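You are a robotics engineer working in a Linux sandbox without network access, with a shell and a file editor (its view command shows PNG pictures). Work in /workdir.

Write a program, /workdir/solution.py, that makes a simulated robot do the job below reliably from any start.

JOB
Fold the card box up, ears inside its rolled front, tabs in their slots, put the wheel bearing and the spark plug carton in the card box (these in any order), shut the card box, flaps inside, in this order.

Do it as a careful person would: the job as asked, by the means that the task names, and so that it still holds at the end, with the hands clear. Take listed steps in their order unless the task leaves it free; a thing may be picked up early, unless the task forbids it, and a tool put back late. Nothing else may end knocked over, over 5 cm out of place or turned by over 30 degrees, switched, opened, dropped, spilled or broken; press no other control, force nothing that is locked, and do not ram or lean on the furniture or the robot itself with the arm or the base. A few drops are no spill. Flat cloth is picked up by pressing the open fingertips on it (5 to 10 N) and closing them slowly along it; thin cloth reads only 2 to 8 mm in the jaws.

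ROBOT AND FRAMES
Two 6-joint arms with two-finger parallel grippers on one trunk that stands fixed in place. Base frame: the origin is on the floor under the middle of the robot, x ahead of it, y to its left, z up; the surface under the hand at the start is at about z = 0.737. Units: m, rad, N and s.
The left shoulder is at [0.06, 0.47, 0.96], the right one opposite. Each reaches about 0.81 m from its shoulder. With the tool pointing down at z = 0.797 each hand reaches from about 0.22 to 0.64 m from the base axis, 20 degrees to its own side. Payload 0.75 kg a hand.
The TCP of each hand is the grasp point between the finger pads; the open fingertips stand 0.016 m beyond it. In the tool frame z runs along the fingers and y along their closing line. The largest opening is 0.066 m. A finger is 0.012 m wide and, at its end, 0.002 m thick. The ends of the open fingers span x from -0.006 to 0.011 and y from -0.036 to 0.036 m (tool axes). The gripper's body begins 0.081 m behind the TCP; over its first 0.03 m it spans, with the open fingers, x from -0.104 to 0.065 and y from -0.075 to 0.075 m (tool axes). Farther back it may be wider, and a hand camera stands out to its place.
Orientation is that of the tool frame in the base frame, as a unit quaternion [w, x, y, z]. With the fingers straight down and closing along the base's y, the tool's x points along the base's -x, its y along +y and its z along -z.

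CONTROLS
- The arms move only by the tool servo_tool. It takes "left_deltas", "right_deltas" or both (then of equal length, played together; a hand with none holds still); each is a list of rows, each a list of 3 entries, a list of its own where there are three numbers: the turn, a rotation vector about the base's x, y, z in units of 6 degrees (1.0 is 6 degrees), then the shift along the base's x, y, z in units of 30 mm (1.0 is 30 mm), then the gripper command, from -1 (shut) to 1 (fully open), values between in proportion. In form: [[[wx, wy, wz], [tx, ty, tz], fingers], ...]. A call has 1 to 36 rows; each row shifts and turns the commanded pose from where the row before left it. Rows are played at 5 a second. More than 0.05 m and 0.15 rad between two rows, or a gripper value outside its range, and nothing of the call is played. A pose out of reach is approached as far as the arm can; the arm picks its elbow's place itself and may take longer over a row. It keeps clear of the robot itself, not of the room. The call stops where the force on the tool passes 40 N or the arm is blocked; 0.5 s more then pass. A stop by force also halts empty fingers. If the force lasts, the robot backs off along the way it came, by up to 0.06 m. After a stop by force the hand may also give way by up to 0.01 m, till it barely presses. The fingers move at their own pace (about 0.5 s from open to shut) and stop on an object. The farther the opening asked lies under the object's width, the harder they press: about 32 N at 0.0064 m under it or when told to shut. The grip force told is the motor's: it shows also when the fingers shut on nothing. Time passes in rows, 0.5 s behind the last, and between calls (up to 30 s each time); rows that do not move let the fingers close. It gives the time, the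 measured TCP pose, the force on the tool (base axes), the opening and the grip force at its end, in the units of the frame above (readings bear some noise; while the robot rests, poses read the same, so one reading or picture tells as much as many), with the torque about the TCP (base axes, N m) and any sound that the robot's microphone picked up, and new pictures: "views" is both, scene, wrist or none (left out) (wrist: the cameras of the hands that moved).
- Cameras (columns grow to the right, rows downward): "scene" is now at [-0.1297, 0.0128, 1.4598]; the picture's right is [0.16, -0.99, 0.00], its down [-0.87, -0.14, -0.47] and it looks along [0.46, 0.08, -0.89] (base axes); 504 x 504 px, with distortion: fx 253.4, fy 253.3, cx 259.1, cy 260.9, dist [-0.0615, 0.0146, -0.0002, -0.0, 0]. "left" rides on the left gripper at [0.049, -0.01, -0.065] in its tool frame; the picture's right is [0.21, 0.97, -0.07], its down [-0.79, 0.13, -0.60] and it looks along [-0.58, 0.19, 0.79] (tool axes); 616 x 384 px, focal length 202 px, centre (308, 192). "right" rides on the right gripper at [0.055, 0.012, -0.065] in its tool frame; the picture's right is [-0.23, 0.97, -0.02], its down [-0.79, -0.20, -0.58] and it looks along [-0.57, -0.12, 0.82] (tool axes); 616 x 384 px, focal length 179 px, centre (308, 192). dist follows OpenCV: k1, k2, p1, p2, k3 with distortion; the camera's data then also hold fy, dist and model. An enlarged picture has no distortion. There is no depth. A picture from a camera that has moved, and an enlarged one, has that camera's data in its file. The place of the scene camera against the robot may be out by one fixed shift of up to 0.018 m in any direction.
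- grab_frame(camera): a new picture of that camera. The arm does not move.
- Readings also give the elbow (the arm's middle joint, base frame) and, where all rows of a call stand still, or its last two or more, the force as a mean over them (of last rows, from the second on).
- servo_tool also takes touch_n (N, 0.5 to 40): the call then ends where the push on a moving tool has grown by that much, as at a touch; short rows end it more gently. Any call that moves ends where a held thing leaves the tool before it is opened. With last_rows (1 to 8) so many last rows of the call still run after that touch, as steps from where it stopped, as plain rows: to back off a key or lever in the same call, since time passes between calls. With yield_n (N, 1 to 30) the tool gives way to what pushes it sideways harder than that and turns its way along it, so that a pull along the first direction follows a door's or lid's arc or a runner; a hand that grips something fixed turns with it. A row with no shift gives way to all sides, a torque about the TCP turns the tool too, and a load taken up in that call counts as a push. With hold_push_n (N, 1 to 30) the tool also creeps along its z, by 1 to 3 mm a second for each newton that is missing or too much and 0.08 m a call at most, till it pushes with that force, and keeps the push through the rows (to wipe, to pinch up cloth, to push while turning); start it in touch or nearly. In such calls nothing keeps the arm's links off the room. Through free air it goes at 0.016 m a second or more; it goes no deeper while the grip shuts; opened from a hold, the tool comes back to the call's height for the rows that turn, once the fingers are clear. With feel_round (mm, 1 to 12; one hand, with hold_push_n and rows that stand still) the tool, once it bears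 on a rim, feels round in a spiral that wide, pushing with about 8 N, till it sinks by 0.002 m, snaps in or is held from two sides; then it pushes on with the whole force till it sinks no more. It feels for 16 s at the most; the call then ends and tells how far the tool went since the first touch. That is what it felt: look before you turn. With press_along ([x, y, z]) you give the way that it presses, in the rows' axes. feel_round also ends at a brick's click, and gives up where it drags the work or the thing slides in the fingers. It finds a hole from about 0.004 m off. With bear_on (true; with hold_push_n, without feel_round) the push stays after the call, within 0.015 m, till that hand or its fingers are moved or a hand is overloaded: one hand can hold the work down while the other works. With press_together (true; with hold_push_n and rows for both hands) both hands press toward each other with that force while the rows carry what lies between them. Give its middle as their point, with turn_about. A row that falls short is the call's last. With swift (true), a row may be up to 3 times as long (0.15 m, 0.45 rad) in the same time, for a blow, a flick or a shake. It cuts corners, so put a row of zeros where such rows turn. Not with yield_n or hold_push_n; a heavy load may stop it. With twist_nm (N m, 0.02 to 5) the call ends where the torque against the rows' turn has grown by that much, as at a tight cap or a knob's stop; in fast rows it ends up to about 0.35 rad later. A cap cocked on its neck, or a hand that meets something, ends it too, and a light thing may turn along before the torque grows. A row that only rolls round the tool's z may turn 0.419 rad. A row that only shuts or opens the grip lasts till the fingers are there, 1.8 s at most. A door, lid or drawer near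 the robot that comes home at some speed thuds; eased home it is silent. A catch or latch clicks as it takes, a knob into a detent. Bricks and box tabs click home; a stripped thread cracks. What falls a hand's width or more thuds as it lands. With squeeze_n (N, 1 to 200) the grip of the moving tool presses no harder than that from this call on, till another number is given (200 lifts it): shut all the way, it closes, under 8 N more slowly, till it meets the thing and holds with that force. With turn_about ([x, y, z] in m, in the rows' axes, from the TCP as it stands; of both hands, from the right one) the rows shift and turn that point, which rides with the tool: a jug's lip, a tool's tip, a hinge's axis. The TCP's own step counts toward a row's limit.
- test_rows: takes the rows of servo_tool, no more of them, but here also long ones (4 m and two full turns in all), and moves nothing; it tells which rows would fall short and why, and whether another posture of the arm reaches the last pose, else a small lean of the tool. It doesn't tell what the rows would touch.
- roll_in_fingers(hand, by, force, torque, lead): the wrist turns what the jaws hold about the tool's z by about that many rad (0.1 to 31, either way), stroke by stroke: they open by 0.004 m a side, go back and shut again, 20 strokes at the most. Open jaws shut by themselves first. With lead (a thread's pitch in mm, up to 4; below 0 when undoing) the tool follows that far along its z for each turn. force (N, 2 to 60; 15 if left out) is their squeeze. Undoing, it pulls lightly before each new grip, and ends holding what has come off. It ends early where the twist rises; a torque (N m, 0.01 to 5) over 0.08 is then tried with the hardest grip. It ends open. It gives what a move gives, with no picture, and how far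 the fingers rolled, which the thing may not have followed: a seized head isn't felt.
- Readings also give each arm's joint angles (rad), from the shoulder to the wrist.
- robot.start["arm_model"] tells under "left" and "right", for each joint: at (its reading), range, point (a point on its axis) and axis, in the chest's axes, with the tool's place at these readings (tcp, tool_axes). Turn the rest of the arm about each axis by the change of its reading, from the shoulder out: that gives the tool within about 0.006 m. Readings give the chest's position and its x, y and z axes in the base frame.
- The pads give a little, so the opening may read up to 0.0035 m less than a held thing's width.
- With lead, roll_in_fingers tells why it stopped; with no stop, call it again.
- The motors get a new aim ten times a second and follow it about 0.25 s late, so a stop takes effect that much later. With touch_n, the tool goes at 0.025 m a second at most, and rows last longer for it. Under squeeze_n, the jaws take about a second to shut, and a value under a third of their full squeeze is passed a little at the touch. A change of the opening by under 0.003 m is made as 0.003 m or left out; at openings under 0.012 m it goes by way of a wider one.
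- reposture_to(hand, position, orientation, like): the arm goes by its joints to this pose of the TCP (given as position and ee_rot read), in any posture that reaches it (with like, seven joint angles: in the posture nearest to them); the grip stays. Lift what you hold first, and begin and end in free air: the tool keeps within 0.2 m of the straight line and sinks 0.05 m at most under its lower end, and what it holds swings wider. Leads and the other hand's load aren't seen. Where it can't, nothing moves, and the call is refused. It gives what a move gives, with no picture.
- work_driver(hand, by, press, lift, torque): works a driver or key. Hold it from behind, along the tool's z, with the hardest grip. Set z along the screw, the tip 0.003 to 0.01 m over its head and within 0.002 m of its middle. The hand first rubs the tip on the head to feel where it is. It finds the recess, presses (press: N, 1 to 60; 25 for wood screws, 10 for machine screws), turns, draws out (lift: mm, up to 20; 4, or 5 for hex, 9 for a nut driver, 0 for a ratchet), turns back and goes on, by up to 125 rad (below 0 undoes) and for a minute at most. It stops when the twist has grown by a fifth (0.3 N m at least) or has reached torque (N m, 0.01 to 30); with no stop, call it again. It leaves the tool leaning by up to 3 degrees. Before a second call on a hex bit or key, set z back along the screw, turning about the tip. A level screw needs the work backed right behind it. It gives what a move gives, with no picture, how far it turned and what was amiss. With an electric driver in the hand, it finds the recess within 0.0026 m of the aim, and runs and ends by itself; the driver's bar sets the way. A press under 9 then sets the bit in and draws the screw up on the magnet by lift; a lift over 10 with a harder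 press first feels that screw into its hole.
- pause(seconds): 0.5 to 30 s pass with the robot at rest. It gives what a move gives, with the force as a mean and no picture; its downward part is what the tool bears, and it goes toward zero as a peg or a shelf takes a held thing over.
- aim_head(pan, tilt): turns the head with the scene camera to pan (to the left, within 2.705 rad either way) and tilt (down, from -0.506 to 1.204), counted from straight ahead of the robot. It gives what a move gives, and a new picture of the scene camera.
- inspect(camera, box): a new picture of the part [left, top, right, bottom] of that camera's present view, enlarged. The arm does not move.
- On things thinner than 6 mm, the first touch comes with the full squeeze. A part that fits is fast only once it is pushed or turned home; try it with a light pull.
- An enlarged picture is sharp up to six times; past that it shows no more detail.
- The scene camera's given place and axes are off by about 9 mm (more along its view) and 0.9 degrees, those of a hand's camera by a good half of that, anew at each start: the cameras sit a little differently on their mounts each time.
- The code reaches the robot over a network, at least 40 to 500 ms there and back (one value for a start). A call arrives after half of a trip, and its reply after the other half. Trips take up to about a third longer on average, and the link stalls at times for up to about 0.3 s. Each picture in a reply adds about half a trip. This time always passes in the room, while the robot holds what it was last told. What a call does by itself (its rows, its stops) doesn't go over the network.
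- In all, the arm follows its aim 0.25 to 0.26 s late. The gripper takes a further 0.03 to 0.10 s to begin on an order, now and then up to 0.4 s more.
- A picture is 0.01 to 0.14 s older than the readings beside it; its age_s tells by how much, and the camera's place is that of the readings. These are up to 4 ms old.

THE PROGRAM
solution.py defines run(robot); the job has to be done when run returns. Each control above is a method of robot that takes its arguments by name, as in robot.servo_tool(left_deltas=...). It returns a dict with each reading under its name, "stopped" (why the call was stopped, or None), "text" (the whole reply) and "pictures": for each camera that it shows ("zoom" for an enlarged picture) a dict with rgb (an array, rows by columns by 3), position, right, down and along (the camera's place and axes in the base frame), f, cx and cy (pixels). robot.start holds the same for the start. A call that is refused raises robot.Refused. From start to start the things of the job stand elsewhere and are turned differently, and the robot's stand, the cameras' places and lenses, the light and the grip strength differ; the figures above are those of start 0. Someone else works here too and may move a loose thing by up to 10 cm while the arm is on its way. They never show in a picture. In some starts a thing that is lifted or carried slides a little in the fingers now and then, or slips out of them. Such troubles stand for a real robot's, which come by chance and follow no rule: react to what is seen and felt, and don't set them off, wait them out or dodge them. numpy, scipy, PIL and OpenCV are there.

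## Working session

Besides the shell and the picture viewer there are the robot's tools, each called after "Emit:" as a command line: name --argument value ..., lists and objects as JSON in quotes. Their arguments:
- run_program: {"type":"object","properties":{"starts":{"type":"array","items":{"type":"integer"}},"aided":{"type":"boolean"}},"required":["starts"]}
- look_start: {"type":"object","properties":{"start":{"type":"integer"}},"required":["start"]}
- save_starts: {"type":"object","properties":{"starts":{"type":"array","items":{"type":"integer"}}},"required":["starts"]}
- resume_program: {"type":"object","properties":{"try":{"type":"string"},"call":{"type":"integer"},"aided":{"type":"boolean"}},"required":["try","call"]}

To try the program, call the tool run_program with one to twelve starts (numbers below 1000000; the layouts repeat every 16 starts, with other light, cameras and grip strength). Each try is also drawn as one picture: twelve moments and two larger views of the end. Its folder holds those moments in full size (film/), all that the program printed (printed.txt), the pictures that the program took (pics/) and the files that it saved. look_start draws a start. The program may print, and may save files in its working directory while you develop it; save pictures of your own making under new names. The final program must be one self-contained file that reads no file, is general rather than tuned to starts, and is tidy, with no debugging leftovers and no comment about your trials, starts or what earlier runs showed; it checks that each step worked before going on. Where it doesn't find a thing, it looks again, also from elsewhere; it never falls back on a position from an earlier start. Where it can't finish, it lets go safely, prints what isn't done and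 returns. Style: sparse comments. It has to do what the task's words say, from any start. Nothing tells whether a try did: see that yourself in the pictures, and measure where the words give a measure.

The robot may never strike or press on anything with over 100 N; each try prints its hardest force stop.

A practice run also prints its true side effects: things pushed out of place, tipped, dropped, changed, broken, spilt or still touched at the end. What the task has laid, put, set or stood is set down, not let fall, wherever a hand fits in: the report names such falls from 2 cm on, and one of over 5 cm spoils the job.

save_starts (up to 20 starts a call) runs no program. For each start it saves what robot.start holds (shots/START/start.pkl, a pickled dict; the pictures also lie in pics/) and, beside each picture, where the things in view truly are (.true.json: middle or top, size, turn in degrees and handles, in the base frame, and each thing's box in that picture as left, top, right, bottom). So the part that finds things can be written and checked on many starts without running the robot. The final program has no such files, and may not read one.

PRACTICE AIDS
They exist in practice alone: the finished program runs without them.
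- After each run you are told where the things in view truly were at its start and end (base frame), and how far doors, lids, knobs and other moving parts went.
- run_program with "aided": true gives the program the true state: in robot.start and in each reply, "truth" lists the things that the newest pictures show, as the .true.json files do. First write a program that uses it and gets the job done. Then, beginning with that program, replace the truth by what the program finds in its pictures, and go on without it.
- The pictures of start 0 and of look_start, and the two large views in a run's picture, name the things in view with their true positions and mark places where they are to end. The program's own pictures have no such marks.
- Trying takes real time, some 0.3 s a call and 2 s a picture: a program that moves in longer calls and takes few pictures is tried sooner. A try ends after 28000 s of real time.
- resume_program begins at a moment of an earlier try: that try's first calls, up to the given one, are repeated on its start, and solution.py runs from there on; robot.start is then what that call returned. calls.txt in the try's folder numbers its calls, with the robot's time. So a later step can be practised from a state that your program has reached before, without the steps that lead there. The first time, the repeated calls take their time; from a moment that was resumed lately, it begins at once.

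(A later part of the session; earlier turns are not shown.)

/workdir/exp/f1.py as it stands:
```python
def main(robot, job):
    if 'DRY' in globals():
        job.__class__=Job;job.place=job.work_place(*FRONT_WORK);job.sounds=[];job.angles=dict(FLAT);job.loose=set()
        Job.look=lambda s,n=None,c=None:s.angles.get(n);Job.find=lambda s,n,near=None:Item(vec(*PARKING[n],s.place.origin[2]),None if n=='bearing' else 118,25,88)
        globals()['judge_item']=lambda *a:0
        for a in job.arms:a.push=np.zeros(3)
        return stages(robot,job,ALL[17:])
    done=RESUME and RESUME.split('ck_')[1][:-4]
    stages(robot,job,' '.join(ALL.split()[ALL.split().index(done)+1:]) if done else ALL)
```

```bash
cd /workdir && ./t . . 40
```

```text
== 044_start0 04_15:30
40 CHECKPOINT prepare
54 look 415 84 739 13 0
68 look 408 80 739 9 0
82 look 404 79 739 7 0
96 look 400 76 739 5 0
110 look 396 75 739 4 0
124 look 393 75 739 3 0
146 calibrated 131 27 394.6 72.4 737.5 2.32 0.22 0.33
150 offset  1.2 -2.1 -0.  -0.68
150 CHECKPOINT position
158 touch -129.9 -0.6 0.8
159 pry 394 73 757 3 13 nS=5 fS=13 FW=2 BW=4
160 pry 402 74 778 3 28 nS=8 fS=28 FW=4 BW=8 fW=3
161 back 394 73 756 3 13 nS=3 fS=13 BW=2
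165 pried 392 73 739 3 0 nS=0 fS=8 FW=0 BW=0 fW=0
180  fS=12
185 folded
191 look 391 72 739 3 0
191 SEEN 0.89 0.8 0.2 0.2 fFE-5 fS+59
198 width 0.00
199 tilted 391 71 739 3 0
211 look 389 69 739 3 0
211 SEEN 0.91 0.6 0.1 0.3 fS+59
216 SEEN 0.94 0.1 0.1 0.2 fS+58
226 folded
232 look 388 68 739 2 0
232 SEEN 0.88  0.8 -0. 0.3 fS+59
232 CHECKPOINT sides
237 look 390 66 739 2 0
237 SEEN 0.93  0.4 -0.1 0.3 fS+58
242 ear in 20.8
245 ear
251 look 389 68 739 3 0
251 SEEN 0.90 0.2 0.1 0.2 fS+58
256 look 391 66 739 3 0
256 SEEN 0.91  0.3 -0.2 0.2 fS+58
261 ear in 21.1 391 67 739 3 0
264 ear
270 look 389 68 739 3 0
270 SEEN 0.90 0.4 0.3 0.1 fS+58
270 CHECKPOINT front_ears
277 width 0.00
278 tilted 390 68 739 3 0
290 look 389 67 739 2 0
290 SEEN 0.91 0.4 0.2 0.2 fS+58
295 look 390 66 739 3 0
295 SEEN 0.92  0. -0. 0. fS+58
300  391 67 739 3 0
304 folded
307 SEEN 0.92  0.4 -0.1 0.2 fS+58
310 over
311 down
312 pinch 0.0
314 seat
318 seat
322 seat
325 seated False
330 CHECKPOINT front
331 look 390 68 739 3 0
331 SEEN 0.39 1.3 0.3 0.4 IW+98 WT+81 FW+90 fFE+90 nFE+90 fS+78
334 width 0.00
338 look 389 67 739 3 0
338 SEEN 0.20 13.9 0.7 3.7 IW+98 WT+81 FW+90 nFE+90 fFE+90 nS+90 fS+78
343 ear in 17.9
346 ear
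349 SEEN 0.38  1.3 -0. 0.7 IW+98 WT+81 FW+90 nFE+90 fFE+90 nS+90 fS+78
354 ear in 18.2
357 ear
360 SEEN 0.39  1.2 -0.2 0.7 IW+98 WT+81 FW+90 nFE+90 fFE+90 nS+90 fS+78
361 CHECKPOINT back_ears
366 tilted 390 66 739 3 0
373 look 389 66 739 3 0
373 SEEN 0.38 1.3 0.2 0.5 IW+98 WT+81 FW+90 nFE+90 fFE+90 nS+90 fS+78
378 tilted 390 66 739 2 0
385 look 389 66 739 2 0
385 SEEN 0.41 1. 0.2 0.5 IW+98 WT+81 FW+90 nFE+90 fFE+90 nS+90 fS+78
389 SEEN 0.37 0.6 0.2 0.4 IW+98 WT+81 FW+90 nFE+90 fFE+90 nS+90 fS+78
396 width 0.00
396 EXC 'main' 1566 'stages' 1542 'lid_flaps' 1366 'tip' 972 'trail' 866 'play' 269 'row' 214 Failed'the right hand cannot reach 307. 89. 901.  65. 63. 12. 5. 97. -25.'
396 end 390 65 739 2 0
== 044_start14 04_15:30
40 CHECKPOINT prepare
54 look 397 87 740 -14 0
68 look 390 80 740 -10 0
82 look 389 79 740 -9 0
110 look 389 78 740 -8 0
146 calibrated 110 28 389.8 75. 737.7 -8.07 0.23 0.42
150 offset  1.3 -2.6 -0.8 -0.16
150 CHECKPOINT position
158 touch -130.1 2. 1. 
159 pry 390 76 759 -8 14 nS=5 fS=14 FW=2 BW=4
160 pry 387 76 741 -8 1 nS=0 fS=0 FW=0 BW=0
161 back
165 pried 385 75 740 -8 0 fS=6
175 look 386 75 740 -8 0
180  385 75 740 -8 0 fS=8
185 folded
191 look 384 74 740 -8 0
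198 width 0.00
199 tilted
211 look 383 72 740 -8 0
216 look 383 73 740 -8 0
221  383 72 740 -8 0 nS=14
222  385 72 740 -9 0 nS=0
224  385 71 740 -9 0
226 folded
232 look 383 71 740 -9 0
232 CHECKPOINT sides
237 look 384 69 740 -9 0
242 ear in 21.0
245 ear
251 look 382 71 740 -9 0
256 look 383 69 740 -9 0
258 TEXT "right hand out of reach approached as far as the arm can: row 5 row 5: the arm would meet the robot's body; short by 0.006 m and 0.0 rad"
258 EXC 'main' 1566 'stages' 1542 'front_ears' 1315 'fold_ear' 1024 'go' 858 'move' 289 'play' 283 Failed'a move was cut short: out of reach'
258 end
```

```bash
cd /workdir && ls && wc -l src/* dev/* exp/f1.py && cat src/10_arm.py
```

```text
dev
exp
pics
runs
sh
shots
solution.py
src
start0
t
v
   301 src/10_arm.py
   182 src/20_see.py
   233 src/24_model.py
   115 src/30_base.py
   324 src/40_fold.py
    85 src/50_items.py
   172 src/60_job.py
    10 dev/a1.py
    59 dev/a2.py
    33 dev/a3.py
    30 dev/a4.py
    39 dev/a5.py
     8 dev/a6.py
    19 dev/a7.py
    31 dev/b1.py
    26 dev/b2.py
    13 dev/build.py
    48 dev/dry.py
   143 dev/harness.py
    35 dev/kin0.py
  1557 dev/lib.py
    24 dev/rect0.py
    13 dev/sheet.py
    15 dev/top.py
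     9 exp/f1.py
  3524 total
"""Folds a card mailer box, packs it and shuts it. Lengths are in mm, angles in degrees unless named q."""
import re

import cv2
import numpy as np
from scipy.ndimage import map_coordinates
from scipy.optimize import least_squares
from scipy.spatial.transform import Rotation


class Failed(Exception):
    """A step could not be done."""


# ---------------------------------------------------------------- geometry

UP = np.array([0.0, 0.0, 1.0])
DOWN = np.diag([-1.0, 1.0, -1.0])


def vec(*values):
    return np.array(values, float)


def unit(v):
    return v / np.linalg.norm(v)


def cos(degrees):
    return np.cos(np.radians(degrees))


def sin(degrees):
    return np.sin(np.radians(degrees))


def about_x(degrees):
    c, s = cos(degrees), sin(degrees)
    return np.array([[1, 0, 0], [0, c, -s], [0, s, c]])


def about_y(degrees):
    c, s = cos(degrees), sin(degrees)
    return np.array([[c, 0, s], [0, 1, 0], [-s, 0, c]])


def about_z(degrees):
    c, s = cos(degrees), sin(degrees)
    return np.array([[c, -s, 0], [s, c, 0], [0, 0, 1]])


def turn_of(matrix):
    return Rotation.from_matrix(matrix).as_rotvec(degrees=True)


def turned(vector):
    return Rotation.from_rotvec(vector, degrees=True).as_matrix()


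def tool(heading, lean=0.0, roll=0.0):
    """Fingers down, their tips swung by lean toward heading, then rolled about their own axis."""
    return about_z(heading) @ about_y(-lean) @ about_z(roll) @ DOWN


def blend(a, b, share):
    return a[0] + (b[0] - a[0]) * share, turned(turn_of(b[1] @ a[1].T) * share) @ a[1]


# ---------------------------------------------------------------- arms

UPPER_ARM, FOREARM, HAND, CRANK = 305.85, 300.0, 199.7, 11.227
TIP = vec(3.0, 0.0, 16.0)
FULL_OPENING = 66.0
FINGER_BALLS = np.array([(3, 1, 11, 4), (2, 3, 0, 6), (1, 6, -15, 9), (0, 10, -32, 12), (0, 14, -52, 16)], float)
HAND_BALLS = np.array([(0, y, -94, 23) for y in (-58, -30, 0, 30, 58)] + [
    (-10, 0, -130, 30), (-45, 0, -112, 24), (-82, 0, -105, 27), (52, 0, -68, 20), (0, 0, -165, 30), (0, 0, -200, 32)], float)
JOINT_LOW = vec(-170, -100, 14, -170, 8, -172)
JOINT_HIGH = vec(170, 68, 175, 170, 123, 172)
# A joint rests SAG * load off its aim, and friction holds it back by DRAG + LOAD_DRAG * load.
SAG = vec(0, 0.138, 0.106, 0.42, 0.1, 0)
DRAG = vec(0.03, 0.50, 0.45, 0.1, 0.3, 0.1)
LOAD_DRAG = vec(0, 0.066, 0, 0, 0, 0)
STIFFNESS = np.radians(vec(160, 250, 240, 80, 95, 14))


class Arm:
    """Kinematics of one arm. Poses are (position, axes) of the point between the fingertips."""

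    # Spread of the errors: joint zeros, base shift, base tilt, link lengths, camera shift, camera turn, focal length.
    SPREAD = np.repeat([1.5, 3.0, 0.2, 1.5, 8.0, 0.8, 0.004], [6, 3, 2, 2, 3, 3, 1])

    def __init__(self, side):
        self.side = side
        self.sign = 1 if side == "right" else -1
        self.shoulder = vec(60, -470 * self.sign, 960)
        self.error = np.zeros(len(self.SPREAD))
        self.trim = np.zeros((2, 6))
        self.way = np.ones(6)
        self.push = np.zeros(3)
        self.opening = FULL_OPENING
        self.q = self.turning_q = self.command = self.measured_q = None

    def links(self, q, longer=(0.0, 0.0)):
        """Joint axes, elbow, wrist, TCP and tool axes."""
        s = self.sign
        waist = about_z(s * q[0])
        elbow = self.shoulder + waist @ about_y(q[1] + CRANK)[:, 2] * (UPPER_ARM + longer[0])
        fore = waist @ about_y(q[1] + q[2] - 90)
        wrist = elbow + fore[:, 0] * (FOREARM + longer[1])
        rolled = fore @ about_x(s * q[3])
        axes = rolled @ about_y(q[4]) @ about_x(s * q[5]) @ about_y(90)
        joints = np.array([s * UP, waist[:, 1], waist[:, 1], s * fore[:, 0], rolled[:, 1], s * axes[:, 2]])
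        return joints, elbow, wrist, wrist + axes[:, 2] * HAND, axes

    def tcp(self, q):
        return self.links(q)[3:]

    def angles(self, tcp, axes):
        s = self.sign
        reach = tcp - axes[:, 2] * HAND - self.shoulder
        far = min(np.linalg.norm(reach), UPPER_ARM + FOREARM - 0.01)
        heading = np.degrees(np.arctan2(reach[1], reach[0]))
        rise = np.degrees(np.arctan2(reach[2], np.hypot(reach[0], reach[1])))
        upper = rise + np.degrees(np.arccos((UPPER_ARM ** 2 + far ** 2 - FOREARM ** 2) / (2 * UPPER_ARM * far)))
        fore = rise - np.degrees(np.arccos((FOREARM ** 2 + far ** 2 - UPPER_ARM ** 2) / (2 * FOREARM * far)))
        w = (about_z(heading) @ about_y(-fore)).T @ axes @ about_y(-90)
        wrist = np.degrees([s * np.arctan2(w[1, 0], -w[2, 0]), np.arccos(np.clip(w[0, 0], -1, 1)),
                            s * np.arctan2(w[0, 1], w[0, 2])])
        return vec(s * heading, 90 - upper - CRANK, upper + CRANK - fore, *wrist)

    def load(self, q):
        """Torque of the arm's weight on each joint, N m."""
        joints, elbow, wrist, tcp, axes = self.links(q)
        origins = np.array([self.shoulder, self.shoulder, elbow, wrist, wrist, wrist])
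        masses = [(0.8, self.shoulder + 0.7 * (elbow - self.shoulder)), (0.8, elbow + 0.35 * (wrist - elbow)),
                  (0.32, elbow + 0.83 * (wrist - elbow)), (0.41, wrist + 47 * axes[:, 2]),
                  (0.7, tcp + axes @ vec(-20, 0, -100))]
        torque = np.zeros(6)
        for link, (mass, centre) in enumerate(masses, 2):
            lever = centre - origins[:link]
            torque[:link] += 0.00981 * mass * (joints[:link, 1] * lever[:, 0] - joints[:link, 0] * lever[:, 1])
        return torque

    def torque(self, q, force):
        joints, elbow, wrist, tcp, axes = self.links(q)
        levers = tcp + axes @ TIP - np.array([self.shoulder, self.shoulder, elbow, wrist, wrist, wrist])
        return np.sum(joints * np.cross(levers / 1000, force), 1)

    def lag(self, q, way):
        load = self.load(q)
        return SAG * load - way * (DRAG + LOAD_DRAG * np.abs(load)) + self.trim[0] + way * self.trim[1]

    def true_tcp(self, q, error):
        tcp, axes = self.links(q + error[:6], error[11:13])[3:]
        tilt = about_x(error[9]) @ about_y(error[10])
        return self.shoulder + error[6:9] + tilt @ (tcp - self.shoulder), tilt @ axes

    def pose_at(self, q):
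        tcp, axes = self.true_tcp(q, self.error)
        return tcp + axes @ TIP, axes

    def balls(self, q, opening):
        """Balls that cover the fingers, the hand and the forearm: rows of x, y, z and radius."""
        _, elbow, wrist, tcp, axes = self.links(q + self.error[:6])
        hand = np.vstack([(FINGER_BALLS + (0, opening / 2, 0, 0)) * (1, s, 1, 1) for s in (1, -1)] + [HAND_BALLS])
        hand[:, :3] = hand[:, :3] @ axes.T + tcp
        return np.vstack([hand] + [(*(wrist + (elbow - wrist) * s), 28) for s in np.linspace(0.12, 1, 8)])

    def solve(self, pose):
        tcp, axes = pose[0] - pose[1] @ TIP, pose[1]
        tilt = about_x(self.error[9]) @ about_y(self.error[10])
        for _ in range(3):
            q = self.angles(tcp, tilt.T @ axes) - self.error[:6]
            tcp = tcp + pose[0] - self.pose_at(q)[0]
        return q

    def reaches(self, pose):
        q = self.solve(pose)
        return bool(np.all(q > JOINT_LOW) and np.all(q < JOINT_HIGH))

    @property
    def goal(self):
        return self.pose_at(self.q)

    @property
    def pose(self):
        return self.pose_at(self.measured_q)

    def line(self, poses, speed, start=None):
        """Joint angles, one set a row, along straight lines through the poses; speed is in mm a row."""
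        last, path = start or self.goal, []
        for pose in poses:
            size = max(np.linalg.norm(pose[0] - last[0]) / speed,
                       np.linalg.norm(turn_of(pose[1] @ last[1].T)) / min(6.5, 1.5 + speed / 3))
            count = max(1, int(np.ceil(size - 0.05)))
            path += [self.solve(blend(last, pose, (i + 1) / count)) for i in range(count)]
            last = pose
        return path

    def swing(self, pose, speed, start=None):
        """Joint angles, one set a row, straight in joint space to a pose."""
        first, last = self.q if start is None else start, self.solve(pose)
        poses = [self.tcp(q) for q in np.linspace(first, last, 9)]
        size = max(max(np.linalg.norm(b[0] - a[0]) / speed, np.linalg.norm(turn_of(b[1] @ a[1].T)) / 7.0)
                   for a, b in zip(poses, poses[1:]))
        count = int(max(8 * size, np.abs(last - first).max() / 10)) + 1
        return list(np.linspace(first, last, count + 1)[1:])

    def row(self, q, opening, push=None):
        """The servo row that brings the joints to q in spite of sag and friction, and pushes with a force in N."""
        if push is not None:
            self.push = vec(*push)
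        if np.any(q < JOINT_LOW - 2) or np.any(q > JOINT_HIGH + 1.5):
            raise Failed(f"the {self.side} hand cannot reach {np.round(self.pose_at(q)[0])} {np.round(q)}")
        reverse = (q - self.turning_q) * self.way < -0.08
        self.way = np.where(reverse, -self.way, self.way)
        self.turning_q = np.where((q - self.turning_q) * self.way > 0, q, self.turning_q)
        torque = self.torque(q, self.push)
        if np.allclose(q, self.q):
            self.way = np.where(np.abs(torque) > 0.3, np.sign(torque), self.way)
        tcp, axes = self.tcp(q - self.lag(q, self.way) + torque / STIFFNESS)
        turn, shift = turn_of(axes @ self.command[1].T), tcp - self.command[0]
        turn *= min(1.0, 8.4 / (np.linalg.norm(turn) + 1e-9))
        shift *= min(1.0, 49.0 / (np.linalg.norm(shift) + 1e-9))
        self.command = self.command[0] + shift, turned(turn) @ self.command[1]
        self.q, self.opening = q, opening
        return [(turn / 6).tolist(), (shift / 30).tolist(), float(np.clip(2 * opening / FULL_OPENING - 1, -1, 1))]

    def read(self, reply):
        w, x, y, z = reply[self.side + "_ee_rot"]
        tcp = 1000 * np.array(reply[self.side + "_position"])
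        self.measured_q = self.angles(tcp, Rotation.from_quat([x, y, z, w]).as_matrix())
        self.width = 1000 * reply[self.side + "_gripper_width"]


class Rig:
    """Both arms and the cameras."""

    carrying = False

    def __init__(self, robot):
        self.robot = robot
        self.left, self.right = self.arms = Arm("left"), Arm("right")
        self.sounds = []
        self.note(robot.start)

    def note(self, reply):
        self.reply = reply
        for arm in self.arms:
            arm.read(reply)
        self.sounds += [line for line in reply["text"].splitlines() if "click" in line]
        return reply

    def reposture(self, arm, pose):
        """A move to an absolute pose, which also tells where the robot's own command stands."""
        q = arm.solve(pose)
        arm.way = np.where(q >= arm.measured_q, 1.0, -1.0)
        arm.q = arm.turning_q = q
        arm.command = arm.tcp(q - arm.lag(q, arm.way))
        x, y, z, w = Rotation.from_matrix(arm.command[1]).as_quat()
        self.note(self.robot.reposture_to(hand=arm.side, position=(arm.command[0] / 1000).tolist(),
                                          orientation=[w, x, y, z]))

    def play(self, paths, rest=0, views=None, **options):
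        """Runs paths, {arm: [(q, opening), ...]}, side by side."""
        count, first = max(len(path) for path in paths.values()) + rest, 0
        while first < count:
            steps = range(first, min(first + 36, count))
            rows = {arm.side + "_deltas": [arm.row(*path[min(i, len(path) - 1)]) for i in steps]
                    for arm, path in paths.items()}
            if views and steps[-1] == count - 1:
                options["views"] = views
            reply = self.note(self.robot.servo_tool(**rows, **options))
            first += len(steps)
            if reply["stopped"] or "out of reach" in reply["text"]:
                # Jaws that close on a yielding panel are reported as having lost it.
                yielded = not self.carrying and re.search(r"row (\d+).*left the tool", reply["stopped"] or "")
                for arm in paths:
                    arm.command = arm.tcp(arm.measured_q)
                    if not yielded:
                        arm.q, arm.turning_q, arm.push = arm.measured_q, arm.measured_q, np.zeros(3)
                if not yielded:
                    raise Failed(f"a move was cut short: {reply['stopped'] or 'out of reach'}")
                first = steps[0] + max(int(yielded.group(1)), 1)
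        return reply

    def move(self, arm, *poses, speed=25.0, opening=None, **options):
        opening = arm.opening if opening is None else opening
        return self.play({arm: [(q, opening) for q in arm.line(poses, speed)]}, **options)

    def swing(self, arm, pose, speed=30.0, opening=None, **options):
        opening = arm.opening if opening is None else opening
        return self.play({arm: [(q, opening) for q in arm.swing(pose, speed)]}, **options)

    def grip(self, arm, opening, **options):
        return self.play({arm: [(arm.q, opening)]}, rest=2, **options)

    def press(self, arm, force, **options):
        """Pushes on what the hand touches with a force in N, which stays until it is changed."""
        ramp = np.linspace(arm.push, vec(*force), 6)[1:]
        return self.play({arm: [(arm.q, arm.opening, push) for push in ramp]}, **options)
```

```bash
cd /workdir && cat src/40_fold.py
```

```text
# ---------------------------------------------------------------- folding

X, Y = vec(1, 0, 0), vec(0, 1, 0)
TRAVEL = 85.0
BACK_CREASE = vec(0, 72, 1.5)


def pad(axes, facing, opening):
    """From the fingertip whose pad faces this way to the point between the fingertips."""
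    return axes[:, 1] * np.sign(axes[:, 1] @ facing) * opening / 2


def on_lid(back, lid, along, off):
    """A point outside the lid, for given angles of the back wall and the lid."""
    return BACK_CREASE + about_x(back) @ (48.5 * Y + about_x(lid) @ vec(0, along, -off))


class Folder(Bench):
    """The moves that fold the box. Points and tool axes are given in the box's axes."""

    def at(self, arm):
        return self.place.local(arm.pose[0])

    def go(self, arm, axes, *points, **options):
        return self.move(arm, *[self.place.pose(point, axes) for point in points], **options)

    def path(self, arm, steps):
        """One row for each step: (point, axes, opening) or (point, axes, opening, push)."""
        return [(arm.solve(self.place.pose(*step[:2])), step[2], self.place.axes @ (step[3] if step[3:] else np.zeros(3)))
                for step in steps]

    def trail(self, arm, steps, **options):
        return self.play({arm: self.path(arm, steps)}, **options)

    def rise(self, arm, height=TRAVEL, **options):
        tip, axes = arm.goal
        if arm.push.any():
            self.play({arm: [(arm.solve((tip + UP * 4 * s ** 2, axes)), arm.opening, arm.push * max(0, 1 - 1.3 * s))
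                             for s in np.linspace(0, 1, 9)[1:]]})
        climb = self.place.origin[2] + height - tip[2]
        if climb > 1:
            self.move(arm, (tip + UP * climb, axes), speed=18, **options)

    def hover(self, arm, axes, point, opening=None, height=TRAVEL):
        """Brings the hand over a point, above the walls."""
        self.rise(arm, height)
        self.swing(arm, self.place.pose(vec(point[0], point[1], height), axes), opening=opening)

    def retire(self, arm):
        self.rise(arm)
        self.swing(arm, self.parking(arm), speed=35)

    def hold(self, arm, x, y, opening, lean=38, skew=0, force=22, slide=0):
        """Pins the box's bottom to the bench."""
        axes = tool((90 - skew) * arm.sign, lean)
        self.hover(arm, axes, (x - slide, y), opening)
        self.go(arm, axes, (x - slide, y, 20), (x, y, 16), speed=15, rest=3)
        self.go(arm, axes, (x, y, 4), speed=3)
        self.press(arm, (0, 0, -force))
        where(self, arm, "hold")

    def stand_by(self, *arms):
        for arm in arms:
            self.hover(arm, tool(90 * arm.sign, 25), (10, 60 - 210 * arm.sign), height=130)

    def drag(self, target):
        """Slides the flat blank to another place under one fingertip of each hand."""
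        def pose(arm, point):
            way = point[:2] - arm.shoulder[:2]
            return point, tool(np.degrees(np.arctan2(way[1], way[0])), np.interp(np.linalg.norm(way), (500, 720), (0, 40)))

        start, holds = self.place, {self.left: vec(0, 100, 4), self.right: vec(0, -145, 4)}
        for arm, point in holds.items():
            self.swing(arm, pose(arm, start.world(point + 70 * UP)), opening=0)
            self.move(arm, pose(arm, start.world(point + 12 * UP)), speed=15, rest=1)
            self.move(arm, pose(arm, start.world(point)), speed=3)
            self.press(arm, (0, 0, -12))
        far = max(np.linalg.norm(target.world(point) - start.world(point)) for point in holds.values())
        places = [Place(start.origin + s * (target.origin - start.origin), start.yaw + s * (target.yaw - start.yaw))
                  for s in np.linspace(0, 1, int(far / 7) + 3)]
        self.play({arm: [(arm.solve(pose(arm, place.world(point))), 0) for place in places]
                   for arm, point in holds.items()}, rest=2)
        where(self, self.left);where(self, self.right)
        self.place = target
        for arm in self.arms:
            self.rise(arm)

    def sideways(self, arm, side, lean, tilt):
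        """Tool axes with the jaws across the box, the body tilted to the arm's own end and leant to a side."""
        return about_x(tilt * arm.sign) @ about_y(lean * side) @ tool(90 * arm.sign)

    def pry(self, angle=32):
        """Breaks the far side's crease: that side is pinned, and the near edge is lifted by friction."""
        arm, axes, opening = self.left, self.sideways(self.left, -1, 9, 0), 60
        edge = vec(-129.5, 0, 0) + pad(axes, X, opening)
        self.hover(arm, axes, edge - 6 * X, opening)
        self.hold(self.right, 95, -10, 0, skew=20)
        self.go(arm, axes, edge - 6 * X + 10 * UP, speed=15, rest=1)
        self.go(arm, axes, edge - 6 * X - 2 * UP, speed=4)
        self.go(arm, axes, vec(edge[0] + 3, edge[1], self.at(arm)[2]), speed=3)
        touch = self.at(arm) - pad(axes, X, opening)
        trace("touch", touch)

        def step(a, force=9):
            way = -X * cos(a) + UP * sin(a)
            return touch + 209 * (way + X) + pad(axes, X, opening), axes, opening, -force * way

        self.trail(arm, [step(0, 4)] + [step(a) for a in (0, 0.4, 1, *np.arange(2, 16, 1.4))])
        truth("pry")
        self.trail(arm, [step(a) for a in np.arange(16, angle, 1.4)], rest=5)
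        truth("pry")
        self.trail(arm, [step(a) for a in np.arange(angle, 14, -2.0)] + [step(14, 4), step(14, 0)])
        truth("back")
        self.go(arm, axes, step(14)[0] - 6 * X, speed=4)
        self.rise(arm)
        self.rise(self.right)
        truth("pried")

    def take(self, arm, axes, point):
        """Grips a wall from above."""
        above = point - 30 * axes[:, 2]
        self.hover(arm, axes, above, 30)
        self.go(arm, axes, above, point, speed=12, rest=2)
        self.grip(arm, 0)
        trace("width", arm.width)

    def let_go(self, arm):
        if arm.push.any():
            self.press(arm, (0, 0, 0))
        self.grip(arm, 28)
        tip, axes = arm.goal
        self.move(arm, (tip - 30 * axes[:, 2], axes), speed=15)
        self.rise(arm)

    def tip(self, arm, crease, turn):
        """Tips the gripped box about a crease whose panel the other hand pins, which leaves that panel ajar."""
        point, axes = self.place.local(arm.goal[0]), self.place.axes.T @ arm.goal[1]
        steps = [(crease + turned(turn * s) @ (point - crease), turned(turn * s) @ axes, 0) for s in np.linspace(0, 1, 19)]
        self.trail(arm, steps, rest=12)
        truth("tilted")
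        self.trail(arm, steps[:8:-1])
        self.rise(self.left if arm is self.right else self.right, 45)
        self.trail(arm, steps[8::-1], rest=1)

    def land(self, arm, axes, point, opening):
        """Sets a fingertip on the bench and returns by how much it reads too high."""
        self.hover(arm, axes, point, opening)
        self.go(arm, axes, point + 9 * UP, speed=15, rest=1)
        self.go(arm, axes, point - 4 * UP, speed=3, rest=1)
        trace("landed", self.at(arm) - point)
        return (self.at(arm)[2] - point[2]) * UP

    def fold(self, arm, axes, crease, out, length, gap, angle, dwell, narrow=18):
        """Turns a panel whose edge is off the bench up about its crease, and on over to the angle."""
        upright, first = 90 - np.degrees(np.arcsin(-axes[:, 2] @ out)), np.degrees(np.arcsin(gap / length))

        def step(a, force):
            along, under = out * cos(a) + UP * sin(a), out * sin(a) - UP * cos(a)
            back = out * cos(max(a, upright)) + UP * sin(max(a, upright))
            tip = crease + CARD / 2 * (UP + under) + length * along - np.interp(a, (first, 30), (gap - 0.5, gap + 3)) * back
            opening = np.interp(a, (30, 100), (60, narrow))
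            return tip + pad(axes, -out, opening), axes, opening, -force * under

        crease = crease + self.land(arm, axes, step(first, 0)[0] + 10 * out - 0.6 * UP, 60)
        self.go(arm, axes, step(first, 0)[0] + 10 * out + UP, step(first, 0)[0] - 2 * out, speed=2)
        where(self, arm, "under")
        for a0, a1 in ((first, 30), (30, 80), (80, angle)):
            self.trail(arm, [step(a, min(230 / length, (a - first) / 4)) for a in np.linspace(a0, a1, 13)], rest=int(5 * dwell) if a1 == angle else 0)
            where(self, arm, a1)
            truth()
        self.trail(arm, [step(a, 0) for a in np.linspace(angle, 0.55 * angle, 8)])
        self.rise(arm, max(TRAVEL, length + 15))
        truth("folded")

    def fold_side(self, side):
        self.fold(self.left, self.sideways(self.left, side, 10, 6 + 6 * side), vec(81.5 * side, 40, 0), X * side, 46.3, 7, 157, 10)

    def fold_ear(self, arm, side, angle, dwell):
        """Sweeps an ear round with one finger and pinches it toward its side wall."""
        end, wide = -arm.sign, 56
        axes = self.sideways(arm, side, 0, 28)

        def step(a):
            inner = 81.5 - 38 * sin(a) + np.interp(a, (0, 90, 150), (6, 0, -1))
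            outer = np.interp(a, (110, 145), (max(100, inner + 14), 84))
            y = 68 + max(38 * cos(a) + 6 * sin(a), -34)
            return vec(side * (inner + outer) / 2, end * y, np.interp(a, (0, 100), (20, 25))), axes, outer - inner

        behind = vec(side * 122, end * 62, 20)
        self.hover(arm, axes, behind, 14)
        self.go(arm, axes, behind, speed=15, rest=1)
        self.go(arm, axes, step(-40)[0], speed=6)
        self.trail(arm, [step(a) for a in np.linspace(-40, angle, 26)], rest=int(5 * dwell))
        truth("ear in %.1f" % arm.width)
        self.trail(arm, [(vec(side * (84 - opening / 2), end * 34, 25), axes, opening) for opening in (30, 36, 42, 48, 54, 60)])
        self.go(arm, axes, vec(side * 54, end * 34, 60), speed=6)
        self.rise(arm)
        truth("ear")

    def lengthways(self, arm, lean, tilt=0):
        """Tool axes with the jaws along the box, the body leant to the arm's own end and tilted to the robot."""
        return about_x(lean * arm.sign) @ about_y(-tilt) @ DOWN

    def roll_front(self):
        """Stands the front wall up with one finger, rolls the inner wall over the ears and pinches it shut."""
        arm = self.right

        def step(y, z, lean, opening, push=(0, 0, 0)):
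            axes = self.lengthways(arm, lean, 16 - lean / 2)
            return vec(0, y, z) + pad(axes, -Y, max(opening, 9)), axes, opening, vec(*push)

        def over(a):
            return step(-71.5 + 42 * sin(a) - 3 * cos(a), 49.4 + 38 * cos(a) + 1.5 * sin(a), np.interp(a, (30, 90), (32, 15)),
                        np.interp(a, (60, 90), (56, 50)), min(5, a / 8) * vec(0, cos(a), -sin(a)))

        def down(a):
            radius, lean = np.interp(a, (0, 60), (36, 40)), np.interp(a, (0, 20), (15, 0))
            y = -66.5 + radius * cos(a) + 1.5 * sin(a)
            return step(y, 49.4 - radius * sin(a) + 1.5 * cos(a), lean, (y + 76) / cos(lean), (0, 0, -5))

        up = [step(-74.5 - 96 * cos(a), 96 * sin(a) - 12, 32, np.interp(a, (40, 90), (14, 56))) for a in np.arange(30, 90, 4.0)]
        self.hover(arm, up[0][1], up[0][0] - 20 * Y, 14, 110)
        self.go(arm, up[0][1], up[0][0] - 20 * Y, up[0][0], speed=10)
        self.trail(arm, up + [over(a) for a in np.arange(10, 91, 5.0)])
        truth("over")
        self.trail(arm, [down(a) for a in np.arange(5, 63, 4.0)])
        truth("down")
        self.trail(arm, [step(-75 + max(w, 9), 11, 0, w) for w in (26, 23, 20, 16, 12, 8, 4, 0)], rest=4)
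        truth("pinch %.1f" % arm.width)

    def seat_tabs(self):
        """Strokes the pinched inner wall down until its tabs click into their slots."""
        arm = self.right
        point, axes = self.at(arm), self.lengthways(arm, 0, 16)
        self.sounds.clear()
        for squeeze in (4, 8, 12):
            self.grip(arm, 0, squeeze_n=squeeze)
            self.trail(arm, [(vec(point[0], point[1], z), axes, 0, -1.5 * squeeze * UP) for z in np.linspace(13, 7, 6)], rest=2)
            truth("seat");where(self, arm)
            self.press(arm, (0, 0, 0), squeeze_n=3)
            self.go(arm, axes, vec(point[0], point[1], 15), speed=3) if not self.sounds else None
            if self.sounds:
                break
        self.grip(arm, 24, squeeze_n=200)
        return bool(self.sounds)

    def shift(self, target):
        """Slides the box by its front wall."""
        arm = self.right
        point, axes = self.place.local(arm.goal[0]), self.place.axes.T @ arm.goal[1]
        self.move(arm, target.pose(point + UP, axes), speed=10)
        self.move(arm, target.pose(point, axes), rest=1)
        self.place = target

    def lift_lid(self):
        """Breaks the back wall's crease by lifting the lid at its flap."""
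        arm, axes = self.left, self.lengthways(self.left, 30)
        point = vec(0, 252, 1.5) - 18 * axes[:, 2]
        self.take(arm, axes, point)
        steps = [(BACK_CREASE + about_x(a) @ (point - BACK_CREASE), about_x(a) @ axes, 0) for a in np.linspace(0, 45, 19)]
        self.trail(arm, steps, rest=8)
        truth("lifted")
        self.trail(arm, steps[:7:-1])
        self.let_go(arm)
        truth("lifted")

    def push_lid_up(self):
        """Stands the back wall up against the ears and starts the lid's own crease."""
        arm, axes = self.left, tool(-90, 45)

        def step(back, lid, along):
            return on_lid(back, lid, along, 5), axes, 44

        self.hover(arm, axes, (0, 290), 44, 130)
        self.go(arm, axes, (0, 280, 35), step(9, 0, 118)[0], speed=15)
        self.trail(arm, [step(a, 0, np.interp(a, (9, 60), (118, 108))) for a in np.linspace(9, 90, 24)])
        self.trail(arm, [step(90, a, 108 + a / 10) for a in np.linspace(0, 35, 10)], rest=25)
        truth("over")
        self.trail(arm, [step(90 - 50 * s, 35 - 22 * s, 111) for s in np.linspace(0, 1, 14)])
        self.go(arm, axes, step(40, 13, 111)[0] + 50 * Y)

    def lower_lid(self):
        """Leaves the lid ajar, with one left fingertip on it and the other behind the back wall."""
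        arm, axes, stop = self.left, self.lengthways(self.left, 35), tool(90, 42)

        def step(back, lid, along):
            return on_lid(back, lid, along, CARD) + pad(axes, Y, FULL_OPENING), axes, FULL_OPENING

        self.hover(self.right, stop, (0, -92), 44)
        self.go(self.right, stop, (0, -92, 36), (0, -76, 36), speed=10)
        self.swing(arm, self.place.pose(step(40, 13, 100)[0] + 30 * Y, axes), opening=FULL_OPENING)
        self.look()
        self.go(arm, axes, step(40, 13, 100)[0])
        self.trail(arm, [step(40 + 50 * s, 13 + 17 * s, 100 - 48 * s) for s in np.linspace(0, 1, 20)]
                   + [step(90, a, np.interp(a, (30, 65), (52, 57))) for a in np.linspace(30, 65, 12)], rest=3)

    def tuck_flap(self):
        """Bends the flap in and lowers it behind the front wall, then presses the lid level."""
        left, right, axes = self.left, self.right, tool(90, 42)

        def behind(lid):
            leaning = self.lengthways(left, np.interp(lid, (63, 76), (35, 20)))
            return vec(0, 73, np.interp(lid, (63, 86), (38, 44))) + pad(leaning, -Y, FULL_OPENING), leaning, FULL_OPENING

        def on_flap(lid, flap, force):
            point = on_lid(90, lid, 131.5, 0) + about_x(90 + lid + flap) @ vec(0, 19, -CARD / 2)
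            return point - vec(0, 3.7, 3.3), axes, 44, force * about_x(90 + lid + flap)[:, 2]

        self.go(left, behind(64)[1], behind(64)[0], speed=2, rest=2)
        self.go(right, axes, (0, -100, 50), (0, -100, 112), (0, -72, 108), speed=12)
        self.trail(right, [on_flap(64, a, np.interp(a, (58, 100), (0, 5))) for a in np.linspace(35, 104, 16)], rest=2)
        truth("flap in")
        lids = np.linspace(64, 76.5, 10)
        flaps = np.interp(lids, (64, 73, 76.5), (104, 102, 97))
        self.play({left: self.path(left, map(behind, lids)),
                   right: self.path(right, [on_flap(a, b, 5) for a, b in zip(lids, flaps)])}, rest=2)
        truth("flap down")
        self.press(right, (0, 0, 0))
        self.go(right, axes, (0, -80, 70), (0, -75, 105), (0, -45, 100), (0, -45, 88), speed=10)
        self.go(right, axes, (0, -48, 54), speed=3, rest=20)
        self.rise(right, 110)
        self.go(left, behind(76)[1], self.at(left) + vec(0, 12, 8), self.at(left) + vec(0, 30, 60), speed=6)
```

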